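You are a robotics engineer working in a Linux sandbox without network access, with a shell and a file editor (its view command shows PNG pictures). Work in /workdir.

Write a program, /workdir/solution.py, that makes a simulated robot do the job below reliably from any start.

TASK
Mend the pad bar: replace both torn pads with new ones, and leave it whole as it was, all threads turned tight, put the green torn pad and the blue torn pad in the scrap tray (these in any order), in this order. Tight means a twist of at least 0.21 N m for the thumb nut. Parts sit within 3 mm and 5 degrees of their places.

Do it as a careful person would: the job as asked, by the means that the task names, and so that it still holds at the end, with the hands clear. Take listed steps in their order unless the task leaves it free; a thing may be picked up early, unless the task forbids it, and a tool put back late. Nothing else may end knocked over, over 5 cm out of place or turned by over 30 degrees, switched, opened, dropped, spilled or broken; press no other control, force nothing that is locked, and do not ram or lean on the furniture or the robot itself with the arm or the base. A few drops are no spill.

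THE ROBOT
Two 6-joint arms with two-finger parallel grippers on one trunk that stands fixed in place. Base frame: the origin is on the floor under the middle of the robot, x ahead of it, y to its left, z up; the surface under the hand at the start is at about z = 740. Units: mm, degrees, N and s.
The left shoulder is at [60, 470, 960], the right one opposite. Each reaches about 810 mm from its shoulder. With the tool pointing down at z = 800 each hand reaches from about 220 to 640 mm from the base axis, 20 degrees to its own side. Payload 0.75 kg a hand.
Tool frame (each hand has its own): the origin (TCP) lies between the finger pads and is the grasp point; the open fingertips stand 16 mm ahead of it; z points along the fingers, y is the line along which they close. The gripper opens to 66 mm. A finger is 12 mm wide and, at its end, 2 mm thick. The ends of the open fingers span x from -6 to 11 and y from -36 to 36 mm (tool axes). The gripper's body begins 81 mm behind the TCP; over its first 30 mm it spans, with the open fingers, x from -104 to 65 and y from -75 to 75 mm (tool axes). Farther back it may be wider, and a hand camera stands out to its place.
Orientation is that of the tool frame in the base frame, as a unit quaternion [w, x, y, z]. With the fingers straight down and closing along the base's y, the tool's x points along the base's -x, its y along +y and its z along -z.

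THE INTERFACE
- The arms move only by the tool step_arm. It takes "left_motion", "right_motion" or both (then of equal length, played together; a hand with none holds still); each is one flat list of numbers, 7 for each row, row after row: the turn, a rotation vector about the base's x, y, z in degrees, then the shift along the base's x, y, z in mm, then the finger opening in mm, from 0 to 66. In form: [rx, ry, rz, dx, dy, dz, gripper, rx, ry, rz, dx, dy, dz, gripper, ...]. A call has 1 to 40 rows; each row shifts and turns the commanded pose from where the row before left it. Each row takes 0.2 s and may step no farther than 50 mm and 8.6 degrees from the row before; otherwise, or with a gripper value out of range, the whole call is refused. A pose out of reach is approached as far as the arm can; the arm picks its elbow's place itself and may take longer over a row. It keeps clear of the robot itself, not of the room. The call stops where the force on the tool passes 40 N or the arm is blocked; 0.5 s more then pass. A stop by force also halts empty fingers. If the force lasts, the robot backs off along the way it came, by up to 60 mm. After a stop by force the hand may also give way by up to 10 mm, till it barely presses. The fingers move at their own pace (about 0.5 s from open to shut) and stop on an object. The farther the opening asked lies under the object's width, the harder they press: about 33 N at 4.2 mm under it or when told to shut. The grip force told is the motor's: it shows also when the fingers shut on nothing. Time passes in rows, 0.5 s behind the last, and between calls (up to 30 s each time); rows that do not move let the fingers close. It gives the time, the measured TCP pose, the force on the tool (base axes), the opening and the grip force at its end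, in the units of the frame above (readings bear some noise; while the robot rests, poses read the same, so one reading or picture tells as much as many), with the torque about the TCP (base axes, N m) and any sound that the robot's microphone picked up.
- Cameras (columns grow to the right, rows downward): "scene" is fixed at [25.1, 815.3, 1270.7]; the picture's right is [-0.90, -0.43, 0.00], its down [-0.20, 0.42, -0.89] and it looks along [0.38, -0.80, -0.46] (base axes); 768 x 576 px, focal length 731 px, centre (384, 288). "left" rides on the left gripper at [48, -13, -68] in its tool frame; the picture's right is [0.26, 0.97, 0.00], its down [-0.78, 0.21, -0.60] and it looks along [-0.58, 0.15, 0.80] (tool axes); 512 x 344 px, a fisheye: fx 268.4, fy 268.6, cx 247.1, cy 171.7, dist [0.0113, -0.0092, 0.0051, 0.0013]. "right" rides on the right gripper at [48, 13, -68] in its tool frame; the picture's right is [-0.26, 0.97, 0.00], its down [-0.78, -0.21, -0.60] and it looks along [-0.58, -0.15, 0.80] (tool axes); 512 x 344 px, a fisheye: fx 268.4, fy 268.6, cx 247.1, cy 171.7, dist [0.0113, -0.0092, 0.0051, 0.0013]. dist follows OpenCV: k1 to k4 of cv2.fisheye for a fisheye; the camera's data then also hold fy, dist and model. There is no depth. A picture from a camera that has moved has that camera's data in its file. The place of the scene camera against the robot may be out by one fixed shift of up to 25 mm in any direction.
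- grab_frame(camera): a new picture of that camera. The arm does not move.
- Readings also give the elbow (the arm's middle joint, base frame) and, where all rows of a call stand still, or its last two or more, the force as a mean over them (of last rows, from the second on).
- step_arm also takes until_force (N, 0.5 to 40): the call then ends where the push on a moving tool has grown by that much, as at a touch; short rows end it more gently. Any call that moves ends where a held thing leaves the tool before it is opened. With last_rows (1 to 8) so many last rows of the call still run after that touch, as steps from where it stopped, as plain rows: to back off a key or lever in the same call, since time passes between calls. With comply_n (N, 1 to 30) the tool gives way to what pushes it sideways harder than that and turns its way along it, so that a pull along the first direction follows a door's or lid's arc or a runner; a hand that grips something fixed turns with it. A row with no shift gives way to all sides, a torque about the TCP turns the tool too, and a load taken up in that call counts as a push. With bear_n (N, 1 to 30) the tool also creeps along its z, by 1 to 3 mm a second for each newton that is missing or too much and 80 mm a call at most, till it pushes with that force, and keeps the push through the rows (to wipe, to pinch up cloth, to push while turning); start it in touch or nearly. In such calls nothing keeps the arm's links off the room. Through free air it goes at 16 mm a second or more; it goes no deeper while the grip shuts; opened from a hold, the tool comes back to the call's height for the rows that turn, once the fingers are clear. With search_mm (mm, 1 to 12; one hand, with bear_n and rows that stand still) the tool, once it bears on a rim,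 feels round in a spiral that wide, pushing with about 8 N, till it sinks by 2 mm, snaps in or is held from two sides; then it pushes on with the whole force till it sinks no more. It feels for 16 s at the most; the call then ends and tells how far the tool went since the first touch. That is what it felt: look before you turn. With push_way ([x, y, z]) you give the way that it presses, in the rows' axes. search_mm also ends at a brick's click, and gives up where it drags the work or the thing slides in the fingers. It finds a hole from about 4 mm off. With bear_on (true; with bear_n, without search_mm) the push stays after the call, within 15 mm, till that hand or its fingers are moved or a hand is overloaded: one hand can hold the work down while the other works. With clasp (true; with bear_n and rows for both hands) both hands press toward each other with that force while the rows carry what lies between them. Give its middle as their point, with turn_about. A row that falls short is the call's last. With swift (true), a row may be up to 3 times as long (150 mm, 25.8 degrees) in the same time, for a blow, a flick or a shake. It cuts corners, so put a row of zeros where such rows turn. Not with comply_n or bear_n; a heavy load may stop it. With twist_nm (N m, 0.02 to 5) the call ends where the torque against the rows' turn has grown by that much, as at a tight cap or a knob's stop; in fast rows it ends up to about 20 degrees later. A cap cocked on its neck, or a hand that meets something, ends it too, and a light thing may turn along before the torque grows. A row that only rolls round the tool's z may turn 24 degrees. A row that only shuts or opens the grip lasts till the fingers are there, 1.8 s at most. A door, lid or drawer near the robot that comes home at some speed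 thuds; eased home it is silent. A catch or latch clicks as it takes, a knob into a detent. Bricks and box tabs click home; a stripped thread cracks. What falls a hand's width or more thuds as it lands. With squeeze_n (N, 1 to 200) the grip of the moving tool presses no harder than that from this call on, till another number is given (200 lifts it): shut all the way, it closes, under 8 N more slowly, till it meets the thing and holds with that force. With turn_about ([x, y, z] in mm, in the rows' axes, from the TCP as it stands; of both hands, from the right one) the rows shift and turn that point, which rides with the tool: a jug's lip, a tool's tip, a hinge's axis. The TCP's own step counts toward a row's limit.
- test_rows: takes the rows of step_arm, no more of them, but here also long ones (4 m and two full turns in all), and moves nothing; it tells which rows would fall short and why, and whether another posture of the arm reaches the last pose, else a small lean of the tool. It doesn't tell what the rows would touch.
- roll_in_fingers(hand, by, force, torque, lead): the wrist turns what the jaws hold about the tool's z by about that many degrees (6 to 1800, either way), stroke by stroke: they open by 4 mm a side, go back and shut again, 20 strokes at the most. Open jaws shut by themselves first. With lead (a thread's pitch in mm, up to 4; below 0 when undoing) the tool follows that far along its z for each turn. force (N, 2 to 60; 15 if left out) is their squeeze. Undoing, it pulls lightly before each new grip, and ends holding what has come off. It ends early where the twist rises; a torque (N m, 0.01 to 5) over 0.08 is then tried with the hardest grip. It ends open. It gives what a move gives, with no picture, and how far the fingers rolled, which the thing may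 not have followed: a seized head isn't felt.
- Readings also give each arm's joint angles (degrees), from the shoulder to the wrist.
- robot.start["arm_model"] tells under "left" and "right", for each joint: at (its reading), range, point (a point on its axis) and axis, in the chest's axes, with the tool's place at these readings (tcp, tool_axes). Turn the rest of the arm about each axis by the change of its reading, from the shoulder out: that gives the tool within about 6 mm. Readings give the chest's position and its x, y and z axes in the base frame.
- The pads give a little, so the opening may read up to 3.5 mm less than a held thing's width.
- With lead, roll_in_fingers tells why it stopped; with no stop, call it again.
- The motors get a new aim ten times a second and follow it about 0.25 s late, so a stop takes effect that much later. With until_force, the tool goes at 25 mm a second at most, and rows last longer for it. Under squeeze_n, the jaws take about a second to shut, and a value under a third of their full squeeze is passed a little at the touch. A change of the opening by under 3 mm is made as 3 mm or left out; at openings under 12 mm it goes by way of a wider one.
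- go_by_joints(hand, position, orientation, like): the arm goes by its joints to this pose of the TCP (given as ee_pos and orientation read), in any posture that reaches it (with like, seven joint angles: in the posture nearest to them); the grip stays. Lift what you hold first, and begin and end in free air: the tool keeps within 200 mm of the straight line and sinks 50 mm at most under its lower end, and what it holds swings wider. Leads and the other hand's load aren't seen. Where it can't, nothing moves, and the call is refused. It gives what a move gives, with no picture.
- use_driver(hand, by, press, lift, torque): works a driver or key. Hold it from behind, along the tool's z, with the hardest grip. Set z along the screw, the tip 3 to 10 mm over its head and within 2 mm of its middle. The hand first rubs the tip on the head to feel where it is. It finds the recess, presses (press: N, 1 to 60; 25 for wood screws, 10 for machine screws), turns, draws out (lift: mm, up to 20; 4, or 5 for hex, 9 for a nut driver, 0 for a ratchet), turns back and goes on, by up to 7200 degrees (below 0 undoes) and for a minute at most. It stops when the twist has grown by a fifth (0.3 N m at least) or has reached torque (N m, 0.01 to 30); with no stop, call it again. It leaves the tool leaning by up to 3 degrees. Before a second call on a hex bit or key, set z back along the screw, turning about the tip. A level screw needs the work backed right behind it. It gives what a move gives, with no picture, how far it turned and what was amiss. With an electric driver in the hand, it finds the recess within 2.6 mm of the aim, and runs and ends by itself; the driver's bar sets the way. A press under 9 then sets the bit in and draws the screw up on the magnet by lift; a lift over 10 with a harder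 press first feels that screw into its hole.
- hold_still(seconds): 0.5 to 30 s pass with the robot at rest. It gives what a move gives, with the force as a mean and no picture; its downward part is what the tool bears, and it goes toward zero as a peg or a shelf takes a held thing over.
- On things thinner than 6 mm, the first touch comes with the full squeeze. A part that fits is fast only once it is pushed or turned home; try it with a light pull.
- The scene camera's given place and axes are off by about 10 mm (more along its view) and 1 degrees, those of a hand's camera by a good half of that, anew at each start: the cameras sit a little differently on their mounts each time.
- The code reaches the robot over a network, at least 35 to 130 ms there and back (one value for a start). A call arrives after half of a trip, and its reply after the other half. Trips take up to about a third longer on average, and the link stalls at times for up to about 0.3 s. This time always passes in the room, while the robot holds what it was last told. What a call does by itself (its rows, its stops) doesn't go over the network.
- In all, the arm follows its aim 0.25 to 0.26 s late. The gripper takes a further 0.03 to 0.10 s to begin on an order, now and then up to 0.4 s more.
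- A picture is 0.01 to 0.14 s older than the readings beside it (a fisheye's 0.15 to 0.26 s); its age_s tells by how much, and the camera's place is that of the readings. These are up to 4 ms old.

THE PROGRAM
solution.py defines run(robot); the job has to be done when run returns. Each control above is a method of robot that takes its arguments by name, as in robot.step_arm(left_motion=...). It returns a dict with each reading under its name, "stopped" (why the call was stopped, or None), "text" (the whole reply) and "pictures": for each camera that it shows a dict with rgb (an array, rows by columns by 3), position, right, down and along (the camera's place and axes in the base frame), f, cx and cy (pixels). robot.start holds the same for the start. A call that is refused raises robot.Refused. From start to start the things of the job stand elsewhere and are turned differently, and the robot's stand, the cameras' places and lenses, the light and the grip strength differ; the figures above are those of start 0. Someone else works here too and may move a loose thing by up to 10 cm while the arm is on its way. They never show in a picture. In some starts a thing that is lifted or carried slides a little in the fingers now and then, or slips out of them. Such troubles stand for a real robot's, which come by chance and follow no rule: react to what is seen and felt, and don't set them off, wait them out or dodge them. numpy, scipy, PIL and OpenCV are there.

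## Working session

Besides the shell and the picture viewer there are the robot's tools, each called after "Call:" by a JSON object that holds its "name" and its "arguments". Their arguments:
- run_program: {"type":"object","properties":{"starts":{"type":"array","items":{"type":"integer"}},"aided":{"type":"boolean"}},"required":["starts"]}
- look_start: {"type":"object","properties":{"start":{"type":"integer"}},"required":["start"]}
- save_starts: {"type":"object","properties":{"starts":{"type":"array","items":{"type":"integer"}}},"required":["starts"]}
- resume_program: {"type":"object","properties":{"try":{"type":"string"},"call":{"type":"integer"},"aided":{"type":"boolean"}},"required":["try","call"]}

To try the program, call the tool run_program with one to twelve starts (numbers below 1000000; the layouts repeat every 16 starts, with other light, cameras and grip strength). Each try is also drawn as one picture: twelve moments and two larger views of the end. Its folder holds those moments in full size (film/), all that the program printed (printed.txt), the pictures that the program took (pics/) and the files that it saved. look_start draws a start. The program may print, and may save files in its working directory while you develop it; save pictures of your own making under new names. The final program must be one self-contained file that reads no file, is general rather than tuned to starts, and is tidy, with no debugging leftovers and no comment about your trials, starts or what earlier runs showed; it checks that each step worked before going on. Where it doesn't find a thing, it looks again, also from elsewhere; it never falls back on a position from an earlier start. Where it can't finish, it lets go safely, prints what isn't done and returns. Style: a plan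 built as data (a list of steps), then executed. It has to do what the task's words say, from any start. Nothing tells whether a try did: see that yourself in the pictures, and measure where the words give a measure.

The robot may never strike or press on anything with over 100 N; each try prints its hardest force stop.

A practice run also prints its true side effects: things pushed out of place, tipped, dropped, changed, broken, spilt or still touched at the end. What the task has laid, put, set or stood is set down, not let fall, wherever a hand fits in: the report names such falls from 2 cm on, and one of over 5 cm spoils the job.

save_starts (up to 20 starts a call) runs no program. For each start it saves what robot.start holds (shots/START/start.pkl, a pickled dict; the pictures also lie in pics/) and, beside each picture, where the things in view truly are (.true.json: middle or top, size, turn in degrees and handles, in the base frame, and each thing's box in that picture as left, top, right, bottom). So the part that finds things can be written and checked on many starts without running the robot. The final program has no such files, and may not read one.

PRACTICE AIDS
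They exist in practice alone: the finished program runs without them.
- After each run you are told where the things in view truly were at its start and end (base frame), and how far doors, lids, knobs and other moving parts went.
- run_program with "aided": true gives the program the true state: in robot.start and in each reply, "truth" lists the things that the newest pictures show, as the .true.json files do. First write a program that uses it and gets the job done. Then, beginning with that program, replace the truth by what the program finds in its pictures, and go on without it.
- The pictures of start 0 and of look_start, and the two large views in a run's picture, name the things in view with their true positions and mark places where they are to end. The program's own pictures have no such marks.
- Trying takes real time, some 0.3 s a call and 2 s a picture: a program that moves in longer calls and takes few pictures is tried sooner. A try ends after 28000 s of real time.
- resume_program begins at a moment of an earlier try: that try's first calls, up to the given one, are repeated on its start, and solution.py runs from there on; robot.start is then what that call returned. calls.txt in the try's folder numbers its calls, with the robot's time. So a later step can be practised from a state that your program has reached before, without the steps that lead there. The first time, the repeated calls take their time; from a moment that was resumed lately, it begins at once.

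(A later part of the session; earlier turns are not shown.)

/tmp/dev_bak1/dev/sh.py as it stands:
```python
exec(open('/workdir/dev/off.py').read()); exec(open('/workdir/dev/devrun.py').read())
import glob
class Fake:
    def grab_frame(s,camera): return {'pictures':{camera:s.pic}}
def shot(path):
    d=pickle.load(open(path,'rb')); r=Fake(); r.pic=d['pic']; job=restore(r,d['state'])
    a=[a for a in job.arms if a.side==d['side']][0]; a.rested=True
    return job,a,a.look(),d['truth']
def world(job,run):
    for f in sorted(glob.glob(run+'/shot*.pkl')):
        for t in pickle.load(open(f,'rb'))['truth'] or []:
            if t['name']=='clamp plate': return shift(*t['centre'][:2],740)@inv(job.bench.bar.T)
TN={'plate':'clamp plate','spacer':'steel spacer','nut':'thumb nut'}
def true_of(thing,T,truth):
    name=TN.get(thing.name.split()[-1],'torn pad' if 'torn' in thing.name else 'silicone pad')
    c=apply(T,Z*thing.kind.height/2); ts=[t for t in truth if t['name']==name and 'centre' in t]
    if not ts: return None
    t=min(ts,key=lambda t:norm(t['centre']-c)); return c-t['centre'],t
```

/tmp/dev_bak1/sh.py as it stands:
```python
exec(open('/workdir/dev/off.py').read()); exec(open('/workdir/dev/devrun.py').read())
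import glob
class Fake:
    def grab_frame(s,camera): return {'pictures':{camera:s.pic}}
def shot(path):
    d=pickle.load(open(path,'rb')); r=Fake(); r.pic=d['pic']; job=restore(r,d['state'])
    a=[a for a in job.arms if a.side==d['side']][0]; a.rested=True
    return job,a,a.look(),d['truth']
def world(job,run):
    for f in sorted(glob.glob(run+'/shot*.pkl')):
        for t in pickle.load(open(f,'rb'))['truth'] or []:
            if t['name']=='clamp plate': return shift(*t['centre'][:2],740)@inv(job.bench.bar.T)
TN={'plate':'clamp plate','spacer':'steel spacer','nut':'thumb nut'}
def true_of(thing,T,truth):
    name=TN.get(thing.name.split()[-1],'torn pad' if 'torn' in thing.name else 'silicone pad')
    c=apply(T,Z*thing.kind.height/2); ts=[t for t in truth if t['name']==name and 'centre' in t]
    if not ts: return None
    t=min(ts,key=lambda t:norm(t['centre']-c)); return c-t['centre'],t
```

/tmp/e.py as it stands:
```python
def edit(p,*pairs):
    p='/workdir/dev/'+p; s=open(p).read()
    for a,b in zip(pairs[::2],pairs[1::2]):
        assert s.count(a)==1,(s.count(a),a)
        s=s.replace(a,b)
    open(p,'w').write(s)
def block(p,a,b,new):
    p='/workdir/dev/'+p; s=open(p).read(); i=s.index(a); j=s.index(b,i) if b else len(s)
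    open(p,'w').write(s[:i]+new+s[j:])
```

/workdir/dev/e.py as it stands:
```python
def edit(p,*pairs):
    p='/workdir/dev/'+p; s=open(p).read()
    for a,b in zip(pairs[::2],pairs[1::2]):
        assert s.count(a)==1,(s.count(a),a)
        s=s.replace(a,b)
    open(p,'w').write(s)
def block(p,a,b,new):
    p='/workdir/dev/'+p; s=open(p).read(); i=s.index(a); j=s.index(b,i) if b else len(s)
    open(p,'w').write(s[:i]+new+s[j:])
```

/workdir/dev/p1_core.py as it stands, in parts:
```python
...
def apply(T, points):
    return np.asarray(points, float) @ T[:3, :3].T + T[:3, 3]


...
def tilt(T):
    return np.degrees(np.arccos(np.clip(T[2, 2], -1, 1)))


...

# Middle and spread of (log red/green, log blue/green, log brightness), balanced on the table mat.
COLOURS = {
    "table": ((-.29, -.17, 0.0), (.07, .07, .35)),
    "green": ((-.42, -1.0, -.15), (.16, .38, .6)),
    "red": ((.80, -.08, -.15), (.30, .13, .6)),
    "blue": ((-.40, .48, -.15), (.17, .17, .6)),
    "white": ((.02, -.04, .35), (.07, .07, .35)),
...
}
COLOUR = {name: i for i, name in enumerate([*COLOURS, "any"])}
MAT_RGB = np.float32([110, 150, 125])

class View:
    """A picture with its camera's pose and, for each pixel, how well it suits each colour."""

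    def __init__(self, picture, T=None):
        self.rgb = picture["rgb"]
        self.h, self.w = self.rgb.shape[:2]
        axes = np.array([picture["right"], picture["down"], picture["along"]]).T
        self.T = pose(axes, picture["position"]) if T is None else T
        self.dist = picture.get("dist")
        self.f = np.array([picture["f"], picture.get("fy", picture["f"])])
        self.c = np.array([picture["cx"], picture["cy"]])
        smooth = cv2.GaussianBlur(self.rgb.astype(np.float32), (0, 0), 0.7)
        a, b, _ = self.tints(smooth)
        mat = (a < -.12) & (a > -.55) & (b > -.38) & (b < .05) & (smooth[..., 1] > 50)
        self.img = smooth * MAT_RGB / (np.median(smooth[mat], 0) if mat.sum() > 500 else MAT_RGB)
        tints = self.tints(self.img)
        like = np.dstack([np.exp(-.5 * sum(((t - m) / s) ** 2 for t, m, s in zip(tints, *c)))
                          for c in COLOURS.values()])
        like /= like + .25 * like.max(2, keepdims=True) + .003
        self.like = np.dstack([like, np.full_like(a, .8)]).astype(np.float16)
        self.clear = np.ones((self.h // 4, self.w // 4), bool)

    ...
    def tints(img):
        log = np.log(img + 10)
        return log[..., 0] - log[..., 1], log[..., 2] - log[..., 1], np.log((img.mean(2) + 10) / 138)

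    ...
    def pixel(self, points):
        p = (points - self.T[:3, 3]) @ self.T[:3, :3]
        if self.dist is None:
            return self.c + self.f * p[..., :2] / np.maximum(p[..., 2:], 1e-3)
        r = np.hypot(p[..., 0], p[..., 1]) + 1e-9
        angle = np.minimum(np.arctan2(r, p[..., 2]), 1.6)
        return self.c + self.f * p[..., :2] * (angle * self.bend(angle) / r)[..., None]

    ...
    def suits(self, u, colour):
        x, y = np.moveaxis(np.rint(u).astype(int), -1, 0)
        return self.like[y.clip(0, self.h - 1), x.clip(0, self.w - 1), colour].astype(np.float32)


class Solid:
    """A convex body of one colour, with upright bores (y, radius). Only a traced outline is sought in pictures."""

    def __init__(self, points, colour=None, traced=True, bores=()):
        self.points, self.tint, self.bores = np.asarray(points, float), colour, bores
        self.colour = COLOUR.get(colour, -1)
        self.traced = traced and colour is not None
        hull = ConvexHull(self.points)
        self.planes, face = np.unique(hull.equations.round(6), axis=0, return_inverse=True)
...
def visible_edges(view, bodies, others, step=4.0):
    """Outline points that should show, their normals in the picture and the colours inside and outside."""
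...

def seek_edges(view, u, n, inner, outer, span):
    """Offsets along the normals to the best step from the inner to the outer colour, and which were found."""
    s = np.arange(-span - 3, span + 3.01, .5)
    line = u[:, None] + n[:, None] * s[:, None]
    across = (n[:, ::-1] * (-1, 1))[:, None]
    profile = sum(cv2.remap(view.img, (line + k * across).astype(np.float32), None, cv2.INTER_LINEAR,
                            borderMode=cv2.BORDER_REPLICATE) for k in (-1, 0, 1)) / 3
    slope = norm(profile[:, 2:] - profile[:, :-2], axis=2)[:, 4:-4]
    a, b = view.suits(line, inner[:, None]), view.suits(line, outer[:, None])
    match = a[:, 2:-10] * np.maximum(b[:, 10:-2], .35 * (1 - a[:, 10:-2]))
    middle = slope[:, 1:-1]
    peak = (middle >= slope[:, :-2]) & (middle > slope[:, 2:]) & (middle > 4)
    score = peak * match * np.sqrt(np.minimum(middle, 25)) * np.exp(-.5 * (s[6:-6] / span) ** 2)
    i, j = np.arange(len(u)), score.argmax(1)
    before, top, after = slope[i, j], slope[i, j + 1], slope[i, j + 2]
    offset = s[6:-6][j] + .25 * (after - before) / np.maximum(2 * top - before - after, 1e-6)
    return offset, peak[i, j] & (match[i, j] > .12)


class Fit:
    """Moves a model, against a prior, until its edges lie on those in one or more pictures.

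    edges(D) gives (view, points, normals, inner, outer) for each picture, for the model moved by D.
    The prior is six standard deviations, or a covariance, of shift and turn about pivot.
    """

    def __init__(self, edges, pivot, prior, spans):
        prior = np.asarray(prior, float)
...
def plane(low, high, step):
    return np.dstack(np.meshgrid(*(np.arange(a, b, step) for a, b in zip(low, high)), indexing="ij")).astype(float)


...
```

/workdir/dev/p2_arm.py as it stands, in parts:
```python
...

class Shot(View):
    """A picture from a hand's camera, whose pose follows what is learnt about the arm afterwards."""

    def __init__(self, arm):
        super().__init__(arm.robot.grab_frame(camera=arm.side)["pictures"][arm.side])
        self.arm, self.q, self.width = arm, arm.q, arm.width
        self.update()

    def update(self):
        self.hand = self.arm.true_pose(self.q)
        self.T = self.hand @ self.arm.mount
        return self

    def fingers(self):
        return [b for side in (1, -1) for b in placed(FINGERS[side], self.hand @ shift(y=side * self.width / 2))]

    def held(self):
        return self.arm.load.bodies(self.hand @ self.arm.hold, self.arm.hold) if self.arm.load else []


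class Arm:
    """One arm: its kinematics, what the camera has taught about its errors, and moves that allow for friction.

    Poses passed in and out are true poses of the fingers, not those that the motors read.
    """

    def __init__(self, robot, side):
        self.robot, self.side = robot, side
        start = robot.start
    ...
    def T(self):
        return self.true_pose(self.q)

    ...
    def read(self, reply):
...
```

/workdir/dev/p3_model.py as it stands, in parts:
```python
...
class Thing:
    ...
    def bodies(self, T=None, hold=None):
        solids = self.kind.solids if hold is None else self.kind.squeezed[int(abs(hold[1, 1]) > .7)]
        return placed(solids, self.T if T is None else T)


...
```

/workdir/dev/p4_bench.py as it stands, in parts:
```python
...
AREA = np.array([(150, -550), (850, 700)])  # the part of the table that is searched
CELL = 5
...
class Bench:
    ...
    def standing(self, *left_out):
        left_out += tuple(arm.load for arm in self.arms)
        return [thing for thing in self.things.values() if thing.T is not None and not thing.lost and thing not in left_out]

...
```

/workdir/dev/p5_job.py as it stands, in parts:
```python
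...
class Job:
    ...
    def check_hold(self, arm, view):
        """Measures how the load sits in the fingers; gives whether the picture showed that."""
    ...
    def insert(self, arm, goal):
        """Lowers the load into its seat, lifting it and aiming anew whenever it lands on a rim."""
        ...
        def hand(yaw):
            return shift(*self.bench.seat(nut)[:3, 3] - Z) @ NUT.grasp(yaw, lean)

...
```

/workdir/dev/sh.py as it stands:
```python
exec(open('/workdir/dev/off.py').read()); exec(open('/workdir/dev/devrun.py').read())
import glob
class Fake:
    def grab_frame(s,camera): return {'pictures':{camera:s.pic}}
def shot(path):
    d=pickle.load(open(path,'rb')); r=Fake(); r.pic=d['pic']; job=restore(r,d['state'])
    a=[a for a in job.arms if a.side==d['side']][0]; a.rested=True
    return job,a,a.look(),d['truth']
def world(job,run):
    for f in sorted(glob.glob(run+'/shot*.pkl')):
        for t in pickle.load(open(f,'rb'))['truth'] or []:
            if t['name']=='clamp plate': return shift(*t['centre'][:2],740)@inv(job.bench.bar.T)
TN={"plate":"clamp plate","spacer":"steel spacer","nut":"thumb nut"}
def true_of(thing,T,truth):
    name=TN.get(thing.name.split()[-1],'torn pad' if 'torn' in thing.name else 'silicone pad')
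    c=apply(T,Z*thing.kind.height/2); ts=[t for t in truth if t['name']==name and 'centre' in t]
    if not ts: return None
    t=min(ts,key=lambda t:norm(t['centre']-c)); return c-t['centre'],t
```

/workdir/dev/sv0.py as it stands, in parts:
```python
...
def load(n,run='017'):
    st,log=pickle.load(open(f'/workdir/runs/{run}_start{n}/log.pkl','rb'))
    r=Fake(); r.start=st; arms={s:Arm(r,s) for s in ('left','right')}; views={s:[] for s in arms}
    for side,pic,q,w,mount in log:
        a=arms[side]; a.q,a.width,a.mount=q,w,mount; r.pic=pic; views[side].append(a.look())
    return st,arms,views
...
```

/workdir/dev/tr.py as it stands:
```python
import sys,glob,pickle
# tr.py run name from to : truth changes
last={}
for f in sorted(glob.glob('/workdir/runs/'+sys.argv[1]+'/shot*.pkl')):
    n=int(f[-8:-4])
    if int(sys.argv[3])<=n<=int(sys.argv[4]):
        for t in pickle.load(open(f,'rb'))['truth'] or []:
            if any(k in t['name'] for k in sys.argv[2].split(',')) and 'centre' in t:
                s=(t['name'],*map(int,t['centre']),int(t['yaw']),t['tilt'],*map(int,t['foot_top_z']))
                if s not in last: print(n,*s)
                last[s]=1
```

View /tmp/g.png

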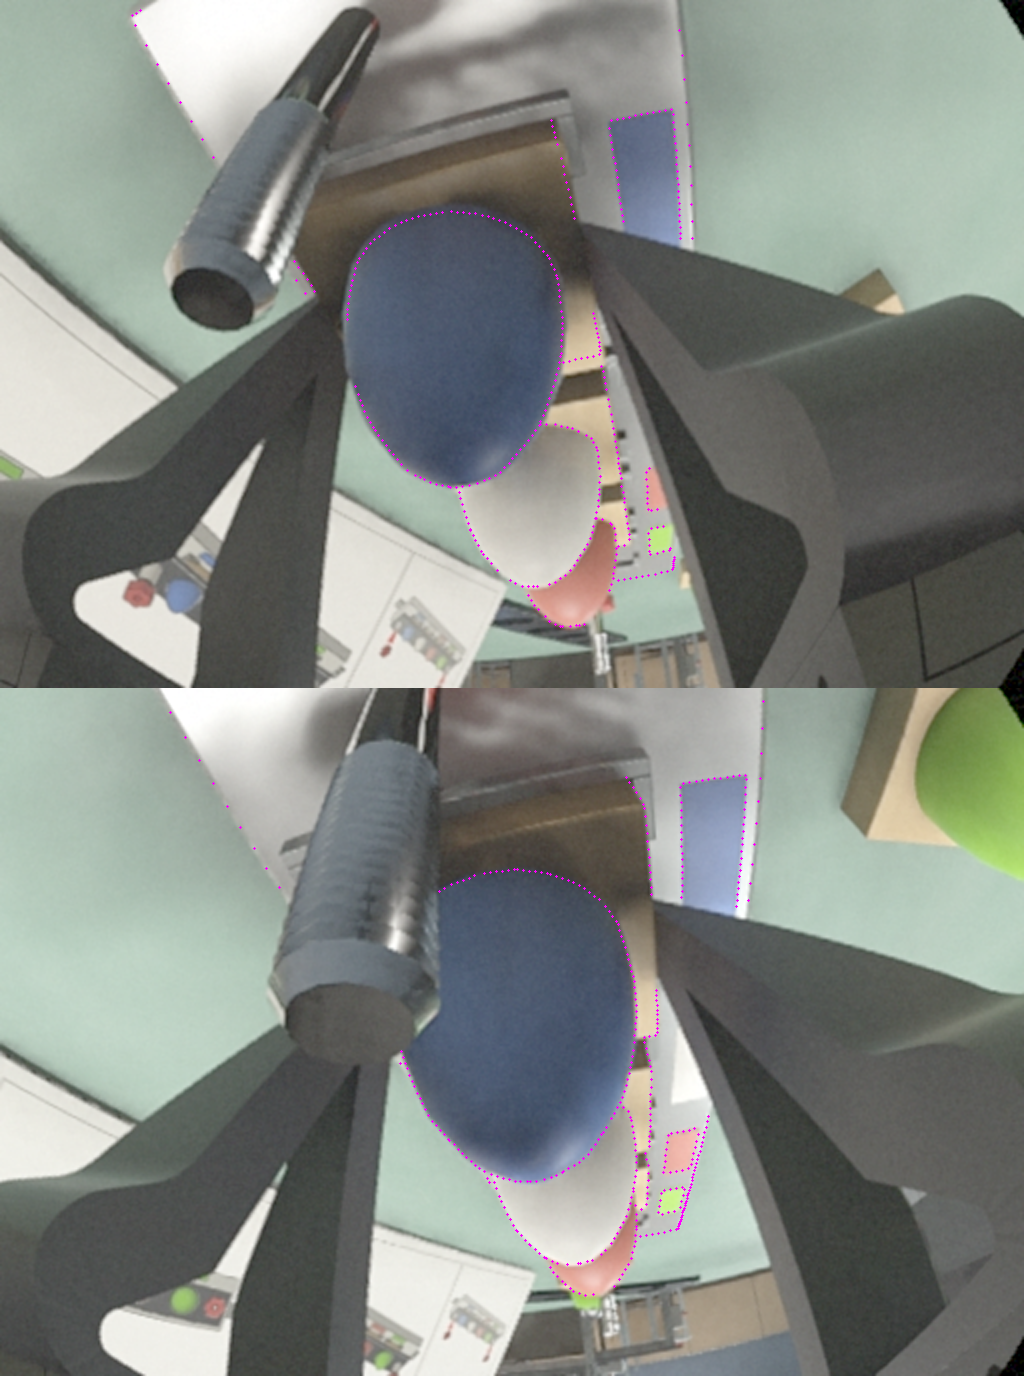

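```bash
cd /workdir; cat > /tmp/t3.py <<'E'
exec(open('/workdir/dev/ge.py').read())
for f in ('044_start66/shot0334','044_start68/shot0377'):
    job,a,v,tr=shot('/workdir/runs/'+f+'.pkl'); t=a.load; job.check_hold(a,v); T=v.hand@a.hold
    P,n,inner,outer=visible_edges(v,v.held(),job.bench.bodies(t)+v.fingers(),10); u=v.pixel(P); off,ok=seek_edges(v,u,n,inner,outer,6)
    N=list(COLOUR)
    for p,nn,i,o,k,of in zip(u,n,inner,outer,ok,off):
        pi,po=p-4*nn,p+4*nn; g=lambda q:v.img[int(q[1]),int(q[0])].round()
        print(N[i],N[o],k,'%.1f'%of,g(pi),g(po),'%.2f %.2f'%(v.suits(pi,i),v.suits(po,o)))
    break
E
python3 /tmp/t3.py; cat dev/ev.py
```

```text
wood metal False -1.6 [30. 27. 22.] [74. 82. 74.] 0.04 0.79
wood metal False -1.4 [31. 29. 23.] [78. 87. 79.] 0.11 0.79
wood metal True -1.5 [31. 29. 21.] [76. 84. 76.] 0.18 0.79
wood metal False -1.5 [33. 30. 24.] [83. 91. 83.] 0.19 0.79
wood metal True -1.4 [36. 33. 25.] [69. 77. 70.] 0.47 0.77
wood metal True -1.5 [33. 31. 23.] [76. 84. 77.] 0.17 0.79
wood metal True -1.5 [34. 30. 24.] [80. 84. 78.] 0.17 0.77
wood metal False -1.3 [30. 28. 21.] [66. 71. 65.] 0.08 0.74
wood metal False -1.5 [29. 28. 21.] [59. 64. 59.] 0.10 0.70
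wood metal False -1.1 [32. 30. 23.] [58. 63. 58.] 0.04 0.66
wood metal False -1.1 [34. 32. 24.] [48. 53. 47.] 0.16 0.48
wood metal False -0.6 [37. 35. 26.] [53. 60. 56.] 0.18 0.63
wood metal False 0.3 [26. 26. 20.] [ 96. 110.  97.] 0.02 0.79
wood metal False -0.5 [30. 29. 21.] [ 95. 108.  97.] 0.12 0.79
wood metal False -6.8 [182. 174. 123.] [187. 180. 130.] 0.78 0.00
wood metal False -5.1 [172. 165. 116.] [184. 178. 129.] 0.78 0.00
wood metal True 1.2 [77. 71. 48.] [55. 59. 52.] 0.78 0.41
wood metal False 2.9 [29. 27. 21.] [63. 69. 62.] 0.05 0.70
wood metal True 1.0 [180. 172. 121.] [90. 97. 86.] 0.78 0.79
wood metal True 0.3 [157. 148. 104.] [107. 119. 108.] 0.79 0.80
wood metal True 1.5 [120. 112.  78.] [69. 76. 68.] 0.79 0.62
wood metal False 2.1 [25. 24. 19.] [67. 75. 68.] 0.01 0.79
wood metal True 2.4 [35. 33. 22.] [67. 74. 67.] 0.42 0.74
wood metal True 1.3 [48. 44. 28.] [56. 61. 51.] 0.76 0.35
blue wood True -1.1 [41. 55. 66.] [16. 17. 15.] 0.78 0.00
blue wood False 3.4 [25. 31. 39.] [19. 20. 19.] 0.20 0.00
blue wood False 87339.6 [23. 27. 35.] [18. 19. 17.] 0.12 0.00
blue wood False 3.2 [23. 30. 36.] [18. 19. 18.] 0.29 0.00
blue wood False -5.8 [23. 29. 35.] [24. 24. 19.] 0.13 0.00
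blue wood False 173826.5 [22. 27. 30.] [20. 20. 18.] 0.03 0.00
blue wood False 3.2 [29. 37. 49.] [23. 23. 22.] 0.75 0.00
blue wood False 3.9 [25. 30. 39.] [20. 21. 20.] 0.20 0.00
blue wood False 2.4 [22. 27. 31.] [21. 21. 17.] 0.03 0.00
blue wood False -0.8 [21. 25. 30.] [19. 19. 17.] 0.05 0.00
blue wood False 4.4 [24. 30. 39.] [34. 35. 29.] 0.28 0.00
blue wood False 2.4 [34. 44. 54.] [20. 21. 18.] 0.55 0.00
blue wood False 2.2 [40. 52. 62.] [19. 20. 17.] 0.65 0.00
blue wood False 4.3 [27. 31. 42.] [40. 39. 31.] 0.33 0.00
blue wood False 3.8 [25. 31. 39.] [40. 38. 29.] 0.28 0.08
blue table False 1.7 [39. 48. 58.] [124. 166. 139.] 0.56 0.80
blue table True 1.4 [33. 42. 55.] [118. 163. 137.] 0.73 0.80
blue wood True 2.3 [40. 55. 67.] [15. 16. 16.] 0.77 0.00
blue wood False -0.4 [21. 25. 30.] [26. 26. 23.] 0.07 0.00
blue wood False 1.5 [23. 29. 35.] [64. 64. 51.] 0.09 0.50
blue wood False 1.9 [26. 34. 42.] [84. 82. 61.] 0.46 0.74
blue wood True -4.1 [31. 39. 53.] [149. 143. 104.] 0.75 0.78
blue wood False 1.4 [32. 43. 57.] [175. 170. 125.] 0.77 0.77
blue wood True -0.1 [30. 42. 58.] [49. 52. 45.] 0.78 0.00
blue wood True -0.5 [28. 40. 56.] [36. 37. 31.] 0.78 0.02
blue table True 1.6 [31. 42. 55.] [105. 142. 118.] 0.78 0.80
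blue table False 1.6 [39. 50. 60.] [110. 148. 125.] 0.67 0.80
blue wood True 1.5 [28. 43. 62.] [132. 131. 102.] 0.79 0.76
blue wood True 0.1 [28. 42. 59.] [52. 50. 37.] 0.79 0.78
blue white True 0.5 [31. 45. 64.] [66. 70. 63.] 0.79 0.13
blue white True 1.1 [42. 56. 73.] [68. 77. 74.] 0.79 0.14
blue white True 0.8 [58. 74. 89.] [ 92. 102.  92.] 0.78 0.37
blue table True -0.1 [37. 47. 59.] [118. 161. 133.] 0.69 0.80
blue white True 0.1 [37. 51. 72.] [133. 146. 127.] 0.79 0.70
blue white True -0.3 [33. 48. 69.] [137. 149. 130.] 0.79 0.72
blue white True -0.4 [26. 37. 57.] [169. 185. 162.] 0.79 0.74
# evaluates hold fits, localisation and flex on saved shots
exec(open('/workdir/dev/sh.py').read())
import collections
if len(sys.argv)>3: exec(open(sys.argv[3]).read())
res=collections.defaultdict(list)
fs=sorted(glob.glob('/workdir/runs/'+sys.argv[1]+'/shot*.pkl'))[::int(sys.argv[2])]
for f in fs:
    d=pickle.load(open(f,'rb'))
    if d['state']['step']==0: continue
    job,a,v,tr=shot(f); rec=[]
    job.bench.note=lambda w,t,s,fit: rec.append(fit)
    if a.load:
        job.check_hold(a,v); res[a.load.name.replace('left ','').replace('right ','')].append((rec[0].share,rec[0].found,f))
    if norm(a.p[:2]-job.bench.bar.T[:2,3])<170:
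        fit=fit_bodies([v],*job.bench.landmarks(v),v.hand[:3,3],[3,3,3,1,1,1],(20,10,5,3,3)); res['bar'].append((fit.share,fit.found,f))
for k,r in sorted(res.items()):
    s=np.array([x[:2] for x in r]); print(f'{k:16s}',len(r),np.percentile(s[:,0],[0,5,20,50]),np.percentile(s[:,1],[0,5,50]),[x[2][-15:-4] for x in sorted(r)[:3]])
```

```bash
cd /workdir; cat > /tmp/pa.py <<'E'
import inspect
src=open('/workdir/dev/p1_core.py').read()
C=float(os.environ.get('C',20)); DK=float(os.environ.get('DK',1.6)); SL=float(os.environ.get('SL',0))
src=src.replace('''        like = np.dstack([np.exp(-.5 * sum(((t - m) / s) ** 2 for t, m, s in zip(tints, *c)))
                          for c in COLOURS.values()])''','''        a, b, light = tints
        vivid = np.minimum((1 + C / 138) / (1 + C / np.maximum(self.img.mean(2), 1)), 1)
        like = np.dstack([np.exp(-.5 * (((a - m[0] * vivid) / s[0]) ** 2 + ((b - m[1] * vivid) / s[1]) ** 2
                                        + ((light - m[2]) / s[2] / np.where((light < m[2]) & (abs(m[1]) + abs(m[0]) > .6), DK, 1)) ** 2))
                          for m, s in COLOURS.values()])''')
src=src.replace("    slope = norm(profile[:, 2:] - profile[:, :-2], axis=2)[:, 4:-4]\n","    slope = norm(profile[:, 2:] - profile[:, :-2], axis=2)[:, 4:-4]\n    slope *= np.maximum(90 / (profile.mean((1, 2)) + 5), 1)[:, None] ** SL\n")
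exec(src[src.index('class View'):src.index('class Solid')]); exec(src[src.index('def seek_edges'):src.index('class Fit')])
s2=open('/workdir/dev/p2_arm.py').read(); exec(s2[s2.index('class Shot'):s2.index('class Arm')])
E
(C=0 DK=1 python3 dev/ev.py '044*' 3 /tmp/pa.py > /tmp/o0 &  C=20 DK=1.6 python3 dev/ev.py '044*' 3 /tmp/pa.py > /tmp/o1; wait; C=20 DK=1.6 SL=.5 python3 dev/ev.py '044*' 3 /tmp/pa.py > /tmp/o2 & C=30 DK=2 SL=1 python3 dev/ev.py '044*' 3 /tmp/pa.py > /tmp/o3; wait); for i in 0 1 2 3; do echo $i; cut -c1-75 /tmp/o$i; done
```

```text
0
bar              316 [0.   0.66 0.76 0.85] [  0.   100.75 182.  ] ['65/shot
new blue pad     35 [0.3  0.38 0.68 0.9 ] [ 44.  45. 131.] ['66/shot0364', 
new green pad    31 [0.79 0.88 0.91 0.94] [ 84.   91.5 143. ] ['69/shot0460
nut              44 [0.62 0.63 0.66 0.69] [46.  47.  53.5] ['68/shot0202', 
plate            91 [0.8  0.82 0.87 0.91] [243.  271.5 379. ] ['76/shot0397
spacer           56 [0.29 0.4  0.47 0.61] [ 8. 13. 32.] ['70/shot0744', '72
torn blue pad    15 [0.43 0.49 0.59 0.9 ] [ 58.   65.7 113. ] ['68/shot0301
torn green pad   20 [0.66 0.71 0.93 0.95] [ 90.    94.75 120.5 ] ['76/shot0
1
bar              316 [0.   0.67 0.78 0.85] [  0.  103.5 182. ] ['65/shot036
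new blue pad     35 [0.72 0.8  0.88 0.94] [ 81.   95.4 140. ] ['66/shot0397
new green pad    31 [0.84 0.85 0.87 0.92] [ 82.   90.5 142. ] ['69/shot0460
nut              44 [0.6  0.64 0.65 0.68] [46. 46. 53.] ['68/shot0714', '68
plate            91 [0.78 0.82 0.85 0.89] [257.  276.5 371. ] ['76/shot0397
spacer           56 [0.18 0.42 0.45 0.6 ] [ 5.  13.5 31. ] ['70/shot0744', 
torn blue pad    15 [0.77 0.79 0.9  0.95] [ 94. 101. 120.] ['71/shot1030', 
torn green pad   20 [0.72 0.72 0.9  0.95] [ 93.    95.85 120.5 ] ['70/shot1
2
bar              316 [0.   0.67 0.77 0.85] [  0.   101.75 181.5 ] ['65/shot
new blue pad     35 [0.79 0.81 0.91 0.94] [ 88.   98.1 140. ] ['66/shot0397
new green pad    31 [0.81 0.86 0.89 0.92] [ 81.   93.5 140. ] ['69/shot0460
nut              44 [0.6  0.64 0.66 0.68] [46.   46.15 54.  ] ['68/shot0714
plate            91 [0.78 0.83 0.86 0.9 ] [262. 281. 372.] ['76/shot0397', 
spacer           56 [0.3  0.44 0.47 0.65] [ 9.   14.25 32.  ] ['70/shot0562
torn blue pad    15 [0.8  0.8  0.92 0.95] [ 98.  102.9 121. ] ['71/shot1030
torn green pad   20 [0.72 0.73 0.91 0.95] [ 96.  96. 121.] ['70/shot1220', 
3
bar              316 [0.   0.67 0.78 0.85] [  0.   103.75 181.5 ] ['65/shot
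new blue pad     35 [0.81 0.88 0.91 0.96] [ 91.  104.8 140. ] ['66/shot0397
new green pad    31 [0.86 0.86 0.88 0.92] [ 82.  91. 144.] ['72/shot0544', 
nut              44 [0.61 0.64 0.65 0.68] [46.   46.15 54.  ] ['68/shot0714
plate            91 [0.75 0.79 0.85 0.89] [263.  293.5 369. ] ['72/shot0399
spacer           56 [0.3  0.44 0.52 0.63] [ 9.   14.75 31.5 ] ['70/shot0744
torn blue pad    15 [0.83 0.84 0.91 0.96] [103.  107.2 121. ] ['68/shot1046
torn green pad   20 [0.7  0.75 0.92 0.96] [ 94.   95.9 121.5] ['70/shot1220
```

```bash
cd /workdir; python3 - <<'E'
import sys; sys.path.insert(0,'dev')
from e import *
edit('p1_core.py',"""        tints = self.tints(self.img)
        like = np.dstack([np.exp(-.5 * sum(((t - m) / s) ** 2 for t, m, s in zip(tints, *c)))
                          for c in COLOURS.values()])
""","""        a, b, light = self.tints(self.img)
        vivid = np.minimum(1.145 / (1 + 20 / np.maximum(self.img.mean(2), 1)), 1)  # colours fade in the shade
        like = np.dstack([np.exp(-.5 * (((a - m[0] * vivid) / s[0]) ** 2 + ((b - m[1] * vivid) / s[1]) ** 2
                                        + ((light - m[2]) / np.where(light < m[2], s[2], s[3])) ** 2))
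                          for m, s in COLOURS.values()])
""",
"""    slope = norm(profile[:, 2:] - profile[:, :-2], axis=2)[:, 4:-4]
""","""    slope = norm(profile[:, 2:] - profile[:, :-2], axis=2)[:, 4:-4]
    slope *= np.sqrt(np.maximum(90 / (profile.mean((1, 2)) + 5), 1))[:, None]
""")
block('p1_core.py','# Middle and spread','COLOUR = {','''# Middle and spread of log red/green, log blue/green and log brightness (spread down, up), balanced on the table mat.
COLOURS = {
    "table": ((-.29, -.17, 0.0), (.07, .07, .35, .35)),
    "green": ((-.42, -1.0, -.15), (.16, .38, .95, .6)),
    "red": ((.80, -.08, -.15), (.30, .13, .95, .6)),
    "blue": ((-.40, .48, -.15), (.17, .17, .95, .6)),
    "white": ((.02, -.04, .35), (.07, .07, .35, .35)),
    "wood": ((.22, -.45, 0.0), (.09, .16, .9, .55)),
    "yellow": ((.16, -1.15, .2), (.09, .40, .7, .45)),
    "black": ((-.02, .03, -1.1), (.11, .12, .5, .5)),
    "metal": ((-.03, 0.0, .1), (.10, .07, .6, .6)),
    "chrome": ((-.02, .01, -.4), (.08, .07, 1.1, 1.1)),
}
''')
E
awk '/fit right spacer/,/fit right nut/' runs/044_start70/log.txt | grep -E "insert|UNSEEN|TROUB|hold|take" | cut -c1-150 | head -50; awk '/fit left spacer/,/fit right spacer/' runs/044_start65/log.txt | grep -E "insert|TROUB|take" | cut -c1-150;  awk '/fit plate/,/fit left spacer/' runs/044_start65/log.txt | grep -E "insert|TROUB|take" | cut -c1-150
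```

```text
 227   396 hold right spacer [-0.54 -0.07 -1.57  0.45  1.14 -0.09]
 230   402 hold right spacer [-0.57 -0.14 -1.5   0.14  1.74  0.15]
 243   425 take plate left [-0.61  1.12 -0.62  0.39  0.19 -0.12]
 247   428 hold plate [ 0.67 -0.01 -0.48  0.43  0.28  0.08]
 250   433 hold plate [ 0.64  0.06 -0.25  0.1   0.24  0.09]
 253   435 hold plate [ 0.65  0.06 -0.27  0.22  0.25  0.09]
 257   447 hold plate [ 0.56  0.03 -0.29  0.39  0.28  0.09]
 270   470 take torn green pad left [-0.41  1.23 -0.37  0.13  0.11  0.17]
 275   475 hold torn green pad [-0.98  0.52  3.22  1.32  0.77  0.7 ]
 278   481 hold torn green pad [-0.13  0.19  0.62  0.2   0.35 -0.24]
 294   509 take torn blue pad left [-0.15 -0.03  0.84  0.06 -0.3   0.01]
 299   514 hold torn blue pad [-0.79  0.9   1.62 -0.53  0.79  0.07]
 302   519 hold torn blue pad [-1.12  0.27  6.38  0.37  1.04  0.42]
 316   542 take new blue pad left [ 0.33 -1.08  1.01 -0.07 -0.19 -0.14]
 321   546 hold new blue pad [-0.3   0.78  2.73  0.17  0.91  0.17]
 324   552 hold new blue pad [-0.42  0.52  8.01 -0.12 -0.64  0.3 ]
 331   562 hold new blue pad [ 0.23 -0.12 -0.    0.6   1.75 -0.73]
 331   562 insert new blue pad [-0.11  0.15  6.25] [-0.59  0.43  1.87] [-0.75  1.22  1.87  1.54  1.61  0.78]
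 334   565 hold new blue pad [ 0.32  0.42  0.36 -0.6   2.82  0.05]
 340   573 hold new blue pad [ 0.4   0.2   0.02 -0.09  3.04 -0.14]
 340   573 insert new blue pad [-0.13  0.45  8.08] [-1.3   2.47  1.94] [-1.55  2.19  2.29  0.81  1.39 -0.08]
 343   576 hold new blue pad [ 0.22  0.22  0.51 -0.34  1.51  0.12]
 350   586 hold new blue pad [ 0.14  0.23  0.42 -0.45  0.99 -0.02]
 350   586 insert new blue pad [ 0.33 -0.58  8.45] [ 0.47 -0.95  0.61] [ 0.61 -1.76  0.77 -0.71  0.03 -0.19]
 355   591 TROUBLE the new blue pad does not sit right
 364   604 take new blue pad left [-0.03 -0.02  0.39  0.31 -0.01 -0.04]
 369   608 hold new blue pad [-0.5   0.76  0.08 -0.36  1.77 -0.13]
 372   611 hold new blue pad [-0.49  0.86  0.1  -0.6   1.86 -0.19]
 379   622 hold new blue pad [-0.93  0.79 -0.3  -0.47  0.09  0.01]
 379   622 insert new blue pad [0.19 0.15 8.67] [-0.21  1.17  2.39] [ 0.18  0.47  3.18 -1.57  0.11 -0.63]
 382   624 hold new blue pad [-0.5   0.58  0.06 -0.06  1.62 -0.3 ]
 388   633 hold new blue pad [-0.54  0.55 -0.31 -0.1   1.06 -1.62]
 388   633 insert new blue pad [ 0.3  -0.07  8.25] [ 0.32 -0.64 -1.  ] [-0.36 -0.2  -0.67 -0.5  -0.01  0.74]
 403   665 take new green pad right [ 0.99  0.58  0.1  -0.31 -0.02 -0.19]
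 408   670 hold new green pad [-0.18 -0.1   1.15 -1.31 -0.49 -0.26]
 411   673 hold new green pad [-0.19  0.06  1.25 -1.83 -0.39 -0.5 ]
 427   703 take new green pad left [-0.83  0.28  0.92 -0.01  0.1  -0.05]
 432   708 hold new green pad [-0.65  0.58  1.4   0.78  1.14  0.2 ]
 435   717 hold new green pad [-0.65  0.47  1.35  1.08  0.74  0.28]
 441   726 hold new green pad [-1.1   0.78  1.16  0.27 -0.5   0.15]
 441   726 insert new green pad [-0.09  0.33  7.05] [-1.45  1.26 -2.35] [-1.47  1.68 -2.23  2.19  1.18  0.39]
 453   747 take plate left [ 0.57  0.44  0.13 -0.05  0.07 -0.02]
 458   751 hold plate [-0.16 -0.06  4.85  0.5   0.17 -0.02]
 458   751 TROUBLE the left arm has no free way
 462   762 hold plate [ 0.06 -0.01 -0.04  0.28  0.    0.01]
 475   778 take plate left [ 0.88  0.76  1.38  0.06 -0.15  0.16]
 477   782 TROUBLE the left arm stopped: the held thing left the tool
 495   811 take plate left [-0.94  0.57  1.18  0.16 -0.3   0.04]
 497   814 TROUBLE the left arm stopped: the held thing left the tool
 515   845 take plate left [ 0.18 -0.14  0.48  0.09 -0.01 -0.08]
 221   385 take right spacer left [ 0.34  1.07  0.57  0.09 -0.03 -0.01]
 547   841 take left spacer left [-0.47  1.18  0.86 -0.06  0.13  0.29]
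 561   859 insert left spacer [ 0.2   0.22 40.05] [ 0.11 -0.07 36.49] [-1.75 -0.09 37.09  1.35 -1.31  0.19]
 568   866 insert left spacer [ 0.08  0.01 40.47] [-0.5   0.11 28.1 ] [-2.24  0.75 29.22  0.55 -1.28 -0.27]
 571   870 insert left spacer [ 0.08  0.01 40.47] [0.13 0.03 0.27] [-0.54  0.19  2.   -0.91 -1.65 -0.18]
 578   879 insert left spacer [-0.53 -0.13 39.38] [ 1.   -1.08 36.  ] [-0.14 -2.28 37.71 -1.07 -2.6   0.17]
 585   886 insert left spacer [-0.34 -0.34 39.03] [ 2.67 -1.21 37.37] [ 2.69  0.55 38.26  0.   -2.01  0.26]
 595   899 insert left spacer [ 0.52  0.51 39.24] [ 0.94  0.06 28.65] [-2.33  0.45 29.21  0.43 -0.8  -0.07]
 598   902 insert left spacer [ 0.52  0.51 39.24] [1.23 0.98 1.43] [-1.05  1.4   3.29  0.46 -0.52 -0.27]
 607   915 insert left spacer [ 0.64  0.12 39.82] [ 2.93 -1.06 36.78] [ 3.3  -2.33 37.64 -0.04 -1.41  0.32]
 617   927 insert left spacer [ 0.1  -0.21 39.89] [ 0.68 -1.75 27.74] [-1.79  1.27 28.24  0.01 -0.93  0.2 ]
 620   931 insert left spacer [ 0.1  -0.21 39.89] [ 0.94 -1.27  1.57] [-0.6   1.44  3.26 -0.06 -0.9  -0.21]
 630   945 insert left spacer [ 0.66 -0.07 38.92] [ 2.11 -0.7  36.48] [-1.05 -2.21 37.11  0.31 -1.24  0.22]
 638   954 insert left spacer [-0.19 -0.28 38.68] [ 1.47 -1.48 36.96] [ 1.55 -0.26 37.64  0.03 -1.7   0.41]
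 645   961 insert left spacer [ 0.31  0.22 39.5 ] [ 2.53 -1.8  29.77] [-2.32  0.78 30.18 -0.04 -1.17  0.27]
 648   964 insert left spacer [ 0.31  0.22 39.5 ] [ 2.32 -1.48  1.47] [-1.18  1.08  1.53 -0.2  -0.4  -0.01]
 243   423 take plate left [-0.16  0.71 -0.57 -0.12  0.12  0.17]
 270   465 take torn green pad left [-0.35  0.2  -0.78 -0.08 -0.09 -0.05]
 294   502 take torn blue pad left [ 0.84 -0.24  1.73 -0.2  -0.36 -0.1 ]
 316   536 take new blue pad left [-0.15 -0.04  0.73  0.07  0.07  0.03]
 328   551 insert new blue pad [0.43 0.05 8.52] [-1.62 -0.21  1.63] [-1.64  0.19  1.48  1.6   0.35 -0.36]
 338   564 insert new blue pad [0.75 0.14 7.89] [1.22 0.16 1.68] [ 1.31  0.27  1.78  0.45  0.09 -0.38]
 348   577 insert new blue pad [ 1.3  -1.17 10.09] [ 0.49  0.16 -2.28] [ 0.5  -0.89 -2.04 -1.23  0.64  1.86]
 360   596 take new green pad left [ 0.99  0.03  1.85  0.2  -0.03  0.16]
 373   614 insert new green pad [-0.33  0.39  6.98] [ 1.72 -0.21  1.75] [ 1.14 -0.81  1.84 -0.55 -1.42  0.64]
 383   627 insert new green pad [-0.12  0.66  8.  ] [ 0.89 -0.38  1.38] [ 0.16 -1.25  2.06 -1.38 -2.15  1.08]
 391   636 insert new green pad [0.18 0.05 7.07] [-2.12 -0.04  0.84] [-2.07 -1.18  1.82 -1.16 -1.91  1.41]
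 398   644 insert new green pad [ 0.09 -0.42  7.4 ] [ 0.57 -0.93  1.27] [ 1.32 -1.17  2.2  -2.02 -2.04  1.5 ]
 405   651 insert new green pad [0.24 0.45 7.85] [-0.2   0.01  1.33] [-0.87 -0.29  1.91 -1.91 -1.55  1.14]
 412   658 insert new green pad [0.08 0.29 6.64] [-0.99 -0.16  1.5 ] [ 0.2  -0.76  1.83 -1.69 -1.25  0.53]
 419   666 insert new green pad [0.11 0.48 7.08] [-1.91 -0.25  1.43] [-1.54  0.63  1.51 -1.32 -1.25  0.65]
 424   671 TROUBLE the new green pad does not sit right
 433   685 take new green pad left [-1.04 -0.59  0.22  0.14  0.28 -0.18]
 446   700 insert new green pad [0.21 0.24 7.14] [-0.13 -0.61 -1.69] [-0.28 -0.3  -1.3   0.07 -0.14  2.79]
 457   720 take plate left [-0.62 -0.01 -0.05  0.02  0.2  -0.27]
 469   734 insert plate [-0.15 -0.19 47.99] [-0.14  0.79 36.22] [ 0.32  0.36 36.83 -1.31  0.32  0.25]
 472   738 insert plate [-0.15 -0.19 47.99] [0.25 0.86 0.5 ] [-0.13  1.94 -0.19 -0.79  1.73  0.25]
 482   753 insert plate [ 1.07 -1.32 47.38] [ 0.24 -1.18 43.18] [ 0.63 -1.88 43.74 -0.52  0.19  0.11]
 489   760 insert plate [-0.02  0.58 47.7 ] [-0.78  2.17 35.95] [-0.33  1.14 35.98  0.06  0.6   0.09]
 492   764 insert plate [-0.02  0.58 47.7 ] [ 0.56  1.48 -0.93] [ 0.03  1.93 -1.58 -0.93  1.79  0.35]
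 502   779 insert plate [-0.31 -0.07 46.46] [-1.12  0.47 35.22] [-0.96  0.55 35.6  -0.5   0.27  0.13]
 505   783 insert plate [-0.31 -0.07 46.46] [-0.34  1.07 -0.69] [-0.57  2.64 -1.43 -0.86  1.67  0.33]
 515   798 insert plate [-0.34 -0.51 47.69] [ 0.93 -0.64 43.41] [-0.12 -2.17 43.58 -0.54 -0.1   0.02]
 522   805 insert plate [ 0.35 -0.06 47.93] [ 0.15 -0.32 43.2 ] [ 1.49 -2.33 43.92 -0.53 -0.18 -0.09]
 532   818 insert plate [-2.28  0.64 44.95] [ 1.07 -0.05 34.57] [ 0.01  0.94 35.24 -0.76  0.02  0.15]
 535   822 insert plate [-2.28  0.64 44.95] [ 0.79 -0.71 -0.89] [-0.2   0.32 -1.14 -0.85  0.28  0.17]
```

```bash
cd /workdir; ls runs | tr '\n' ' ' | cut -c1-1500; echo; grep -H "left the tool" runs/*/log.txt | cut -c1-110; for d in runs/044*; do echo -n "$d: "; grep -c "" $d/calls.txt; done | head -3; grep -l "left the tool" runs/*/calls.txt | wc -l; head -30 runs/044_start70/printed.txt; ls runs/044_start70 | grep -v shot | tr '\n' ' '
```

```text
002_start10 003_start12 004_start15 004_start6 004_start9 005_start12 006_start12 006_start9 007_start12 008_start12 009_start12 010_start12 011_start12 012_start12 013_start12 014_start12 015_start12 016_start12 016_start9 017_start16 017_start17 017_start18 017_start19 017_start20 017_start21 017_start22 017_start23 018_start28 018_start31 019_start31 020_start31 021_start31 022_start31 023_start31 024_start31 025_start31 026_start32 026_start34 026_start36 026_start37 026_start38 026_start39 026_start41 026_start44 027_start36 028_start36 029_start36 030_start34 030_start36 030_start39 031_start34 032_start38 033_start36 034_start34 035_start44 036_start48 036_start49 036_start50 036_start53 036_start54 036_start56 036_start58 036_start61 037_start58 038_start58 039_start58 040_start48 040_start58 041_start48 042_start48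 042_start58 043_start58 044_start65 044_start66 044_start67 044_start68 044_start69 044_start70 044_start71 044_start72 044_start73 044_start75 044_start76 044_start79 045_start72 046_start72 

runs/018_start28/log.txt:<run_path>.Trouble: the left arm was stopped in row 22 (left hand): the held thing le
runs/018_start31/log.txt:<run_path>.Trouble: the left arm was stopped in row 15 (left hand): the held thing le
runs/026_start34/log.txt: 252   455 TROUBLE the left arm stopped: the held thing left the tool
runs/026_start36/log.txt: 247   451 TROUBLE the left arm stopped: the held thing left the tool
runs/026_start39/log.txt: 238   429 TROUBLE the left arm stopped: the held thing left the tool
runs/026_start44/log.txt: 360   586 TROUBLE the left arm stopped: the held thing left the tool
runs/044_start70/log.txt: 477   782 TROUBLE the left arm stopped: the held thing left the tool
runs/044_start70/log.txt: 497   814 TROUBLE the left arm stopped: the held thing left the tool
runs/044_start65: 1150
runs/044_start66: 462
runs/044_start67: 1230
0
fit new blue pad: the new blue pad does not sit right
fit plate: the left arm has no free way
fit plate: the left arm stopped: the held thing left the tool
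fit plate: the left arm stopped: the held thing left the tool
fit right spacer: the right spacer does not go in
steps 22 real 2210 s cpu 107 MB 850
calls.txt film film.png log.txt pics printed.txt solution.py step0.pkl step1.pkl step10.pkl step11.pkl step12.pkl step13.pkl step14.pkl step15.pkl step16.pkl step17.pkl step18.pkl step19.pkl step2.pkl step20.pkl step21.pkl step22.pkl step3.pkl step4.pkl step5.pkl step6.pkl step7.pkl step8.pkl step9.pkl 
```

```bash
cd /workdir; sed -n '445,520p' runs/044_start70/calls.txt | cut -c1-170 | awk 'NR>8 && NR<16 || NR>28 && NR<35 || NR>49 && NR<55'; python3 dev/tr.py 044_start70 "clamp plate" 440 530 | cut -c1-200; for r in 026_start44 018_start28 018_start31; do echo $r; grep -B6 "left the tool" runs/$r/log.txt | grep -v -E "File|\^|self|raise|arm\." | cut -c1-140 | tail -6; done
```

```text
453 747.1 s step_arm
454 748.3 s step_arm
455 749.5 s step_arm
456 750.5 s step_arm
457 751.3 s step_arm
458 751.4 s grab_frame
459 756.9 s step_arm
473 774.6 s step_arm
474 777.2 s step_arm
475 778.4 s step_arm
476 780.0 s step_arm
477 781.7 s step_arm
478 782.8 s step_arm
494 809.5 s step_arm
495 810.7 s step_arm
496 811.9 s step_arm
497 813.5 s step_arm
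498 814.7 s step_arm
441 clamp plate 530 531 744 -30 0 740 748
458 clamp plate 529 531 770 -30 0 765 775
462 clamp plate 529 532 795 -30 1 790 800
469 clamp plate 530 532 744 -30 0 740 748
483 clamp plate 531 537 744 -30 0 740 748
503 clamp plate 588 512 744 -31 0 740 748
520 clamp plate 586 512 769 -32 0 765 774
524 clamp plate 330 149 836 -91 1 831 841
026_start44
 350   571     find plate 0.53 315 0.87 [ 0.62  1.19 -1.56 -0.61  0.43  0.55]
 354   578 take plate left [ 0.46  1.23 -0.46 -0.15 -0.14 -0.02]
 359   582     refit plate 0.00 375 0.85 [ 0.52  0.94 -1.71 -0.54  0.38 -0.08]
 359   582 hold plate [-1.    0.25  1.71  0.08  0.66  0.07]
 359   582     localise left None
 360   586 TROUBLE the left arm stopped: the held thing left the tool
018_start28
<run_path>.Trouble: the left arm was stopped in row 22 (left hand): the held thing left the tool; the commanded pose is now the measured one
018_start31
<run_path>.Trouble: the left arm was stopped in row 15 (left hand): the held thing left the tool; the commanded pose is now the measured one
```

```bash
cd /workdir; cat > dev/top.py <<'E'
exec(open('/workdir/dev/sh.py').read())
def topview(job,extra=(),k=.55):
    im=np.full((int(760*k),int(1300*k),3),255,np.uint8); px=lambda p:np.rint(np.c_[(720-p[:,1])*k,(860-p[:,0])*k]).astype(np.int32)
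    if job.bench.floor is not None:
        for c in plane(*AREA,CELL)[job.bench.floor==0]: cv2.circle(im,tuple(px(c[None])[0]),1,(220,220,220),-1)
    for t in job.bench.standing(): cv2.polylines(im,[cv2.convexHull(px(apply(t.T,t.kind.points)))],True,(0,0,0),1)
    for a in job.arms:
        cv2.circle(im,tuple(px(a.p[None])[0]),4,(255,0,0),-1)
        if a.load: cv2.polylines(im,[cv2.convexHull(px(apply(a.T@a.hold,a.load.kind.points)))],True,(0,0,255),1)
    for pts in extra: cv2.polylines(im,[cv2.convexHull(px(pts))],True,(0,160,0),1)
    return im
if __name__=='__main__' and len(sys.argv)>2:
    ims=[]
    for arg in sys.argv[2:]:
        run,n=arg.split(':'); fs=sorted(glob.glob(f'/workdir/runs/{run}/shot*.pkl')); f=max((f for f in fs if int(f[-8:-4])<=int(n)))
        job,a,v,tr=shot(f); ims.append(topview(job)); print(f,a.q,a.p,180-tilt(a.T))
    ims+=[ims[0]*0]*(len(ims)%2); cv2.imwrite(sys.argv[1],np.vstack([np.hstack(ims[i:i+2]) for i in range(0,len(ims),2)]))
E
grep -H "no free way" runs/044*/log.txt | cut -c1-100; python3 dev/top.py /tmp/g.png $(for s in 70 71 75 79; do echo 044_start$s:$(grep -m1 "no free way" runs/044_start$s/log.txt | awk '{print $1}'); done)
```

```text
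runs/044_start70/log.txt: 458   751 TROUBLE the left arm has no free way
runs/044_start71/log.txt: 293   497 TROUBLE the left arm has no free way
runs/044_start75/log.txt: 254   443 TROUBLE the left arm has no free way
runs/044_start75/log.txt: 255   446 TROUBLE the left arm has no free way
runs/044_start75/log.txt: 436   725 TROUBLE the left arm has no free way
runs/044_start75/log.txt: 460   760 TROUBLE the left arm has no free way
runs/044_start75/log.txt: 483   794 TROUBLE the left arm has no free way
runs/044_start75/log.txt: 505   825 TROUBLE the left arm has no free way
runs/044_start75/log.txt: 529   860 TROUBLE the left arm has no free way
runs/044_start79/log.txt: 403   671 TROUBLE the left arm has no free way
runs/044_start79/log.txt: 425   701 TROUBLE the left arm has no free way
runs/044_start79/log.txt: 447   733 TROUBLE the left arm has no free way
runs/044_start79/log.txt: 470   766 TROUBLE the left arm has no free way
runs/044_start79/log.txt: 493   799 TROUBLE the left arm has no free way
/workdir/runs/044_start70/shot0458.pkl [ -8.78  38.58  86.3    4.31  55.91 -38.2 ] [483.57 542.46 782.94] 0.024561693620029246
/workdir/runs/044_start71/shot0293.pkl [ 51.01  41.4   76.07   3.9   56.58 -41.7 ] [394.83  55.62 811.02] 7.424080097458642
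/workdir/runs/044_start75/shot0254.pkl [ 49.22  34.13  78.71  -0.09  67.49 -39.7 ] [384.48  92.63 859.76] 1.1025857212031553
/workdir/runs/044_start79/shot0403.pkl [ -5.26  33.22  98.     1.11  47.59 -48.9 ] [480.99 498.15 781.04] 0.4836591556399412
```

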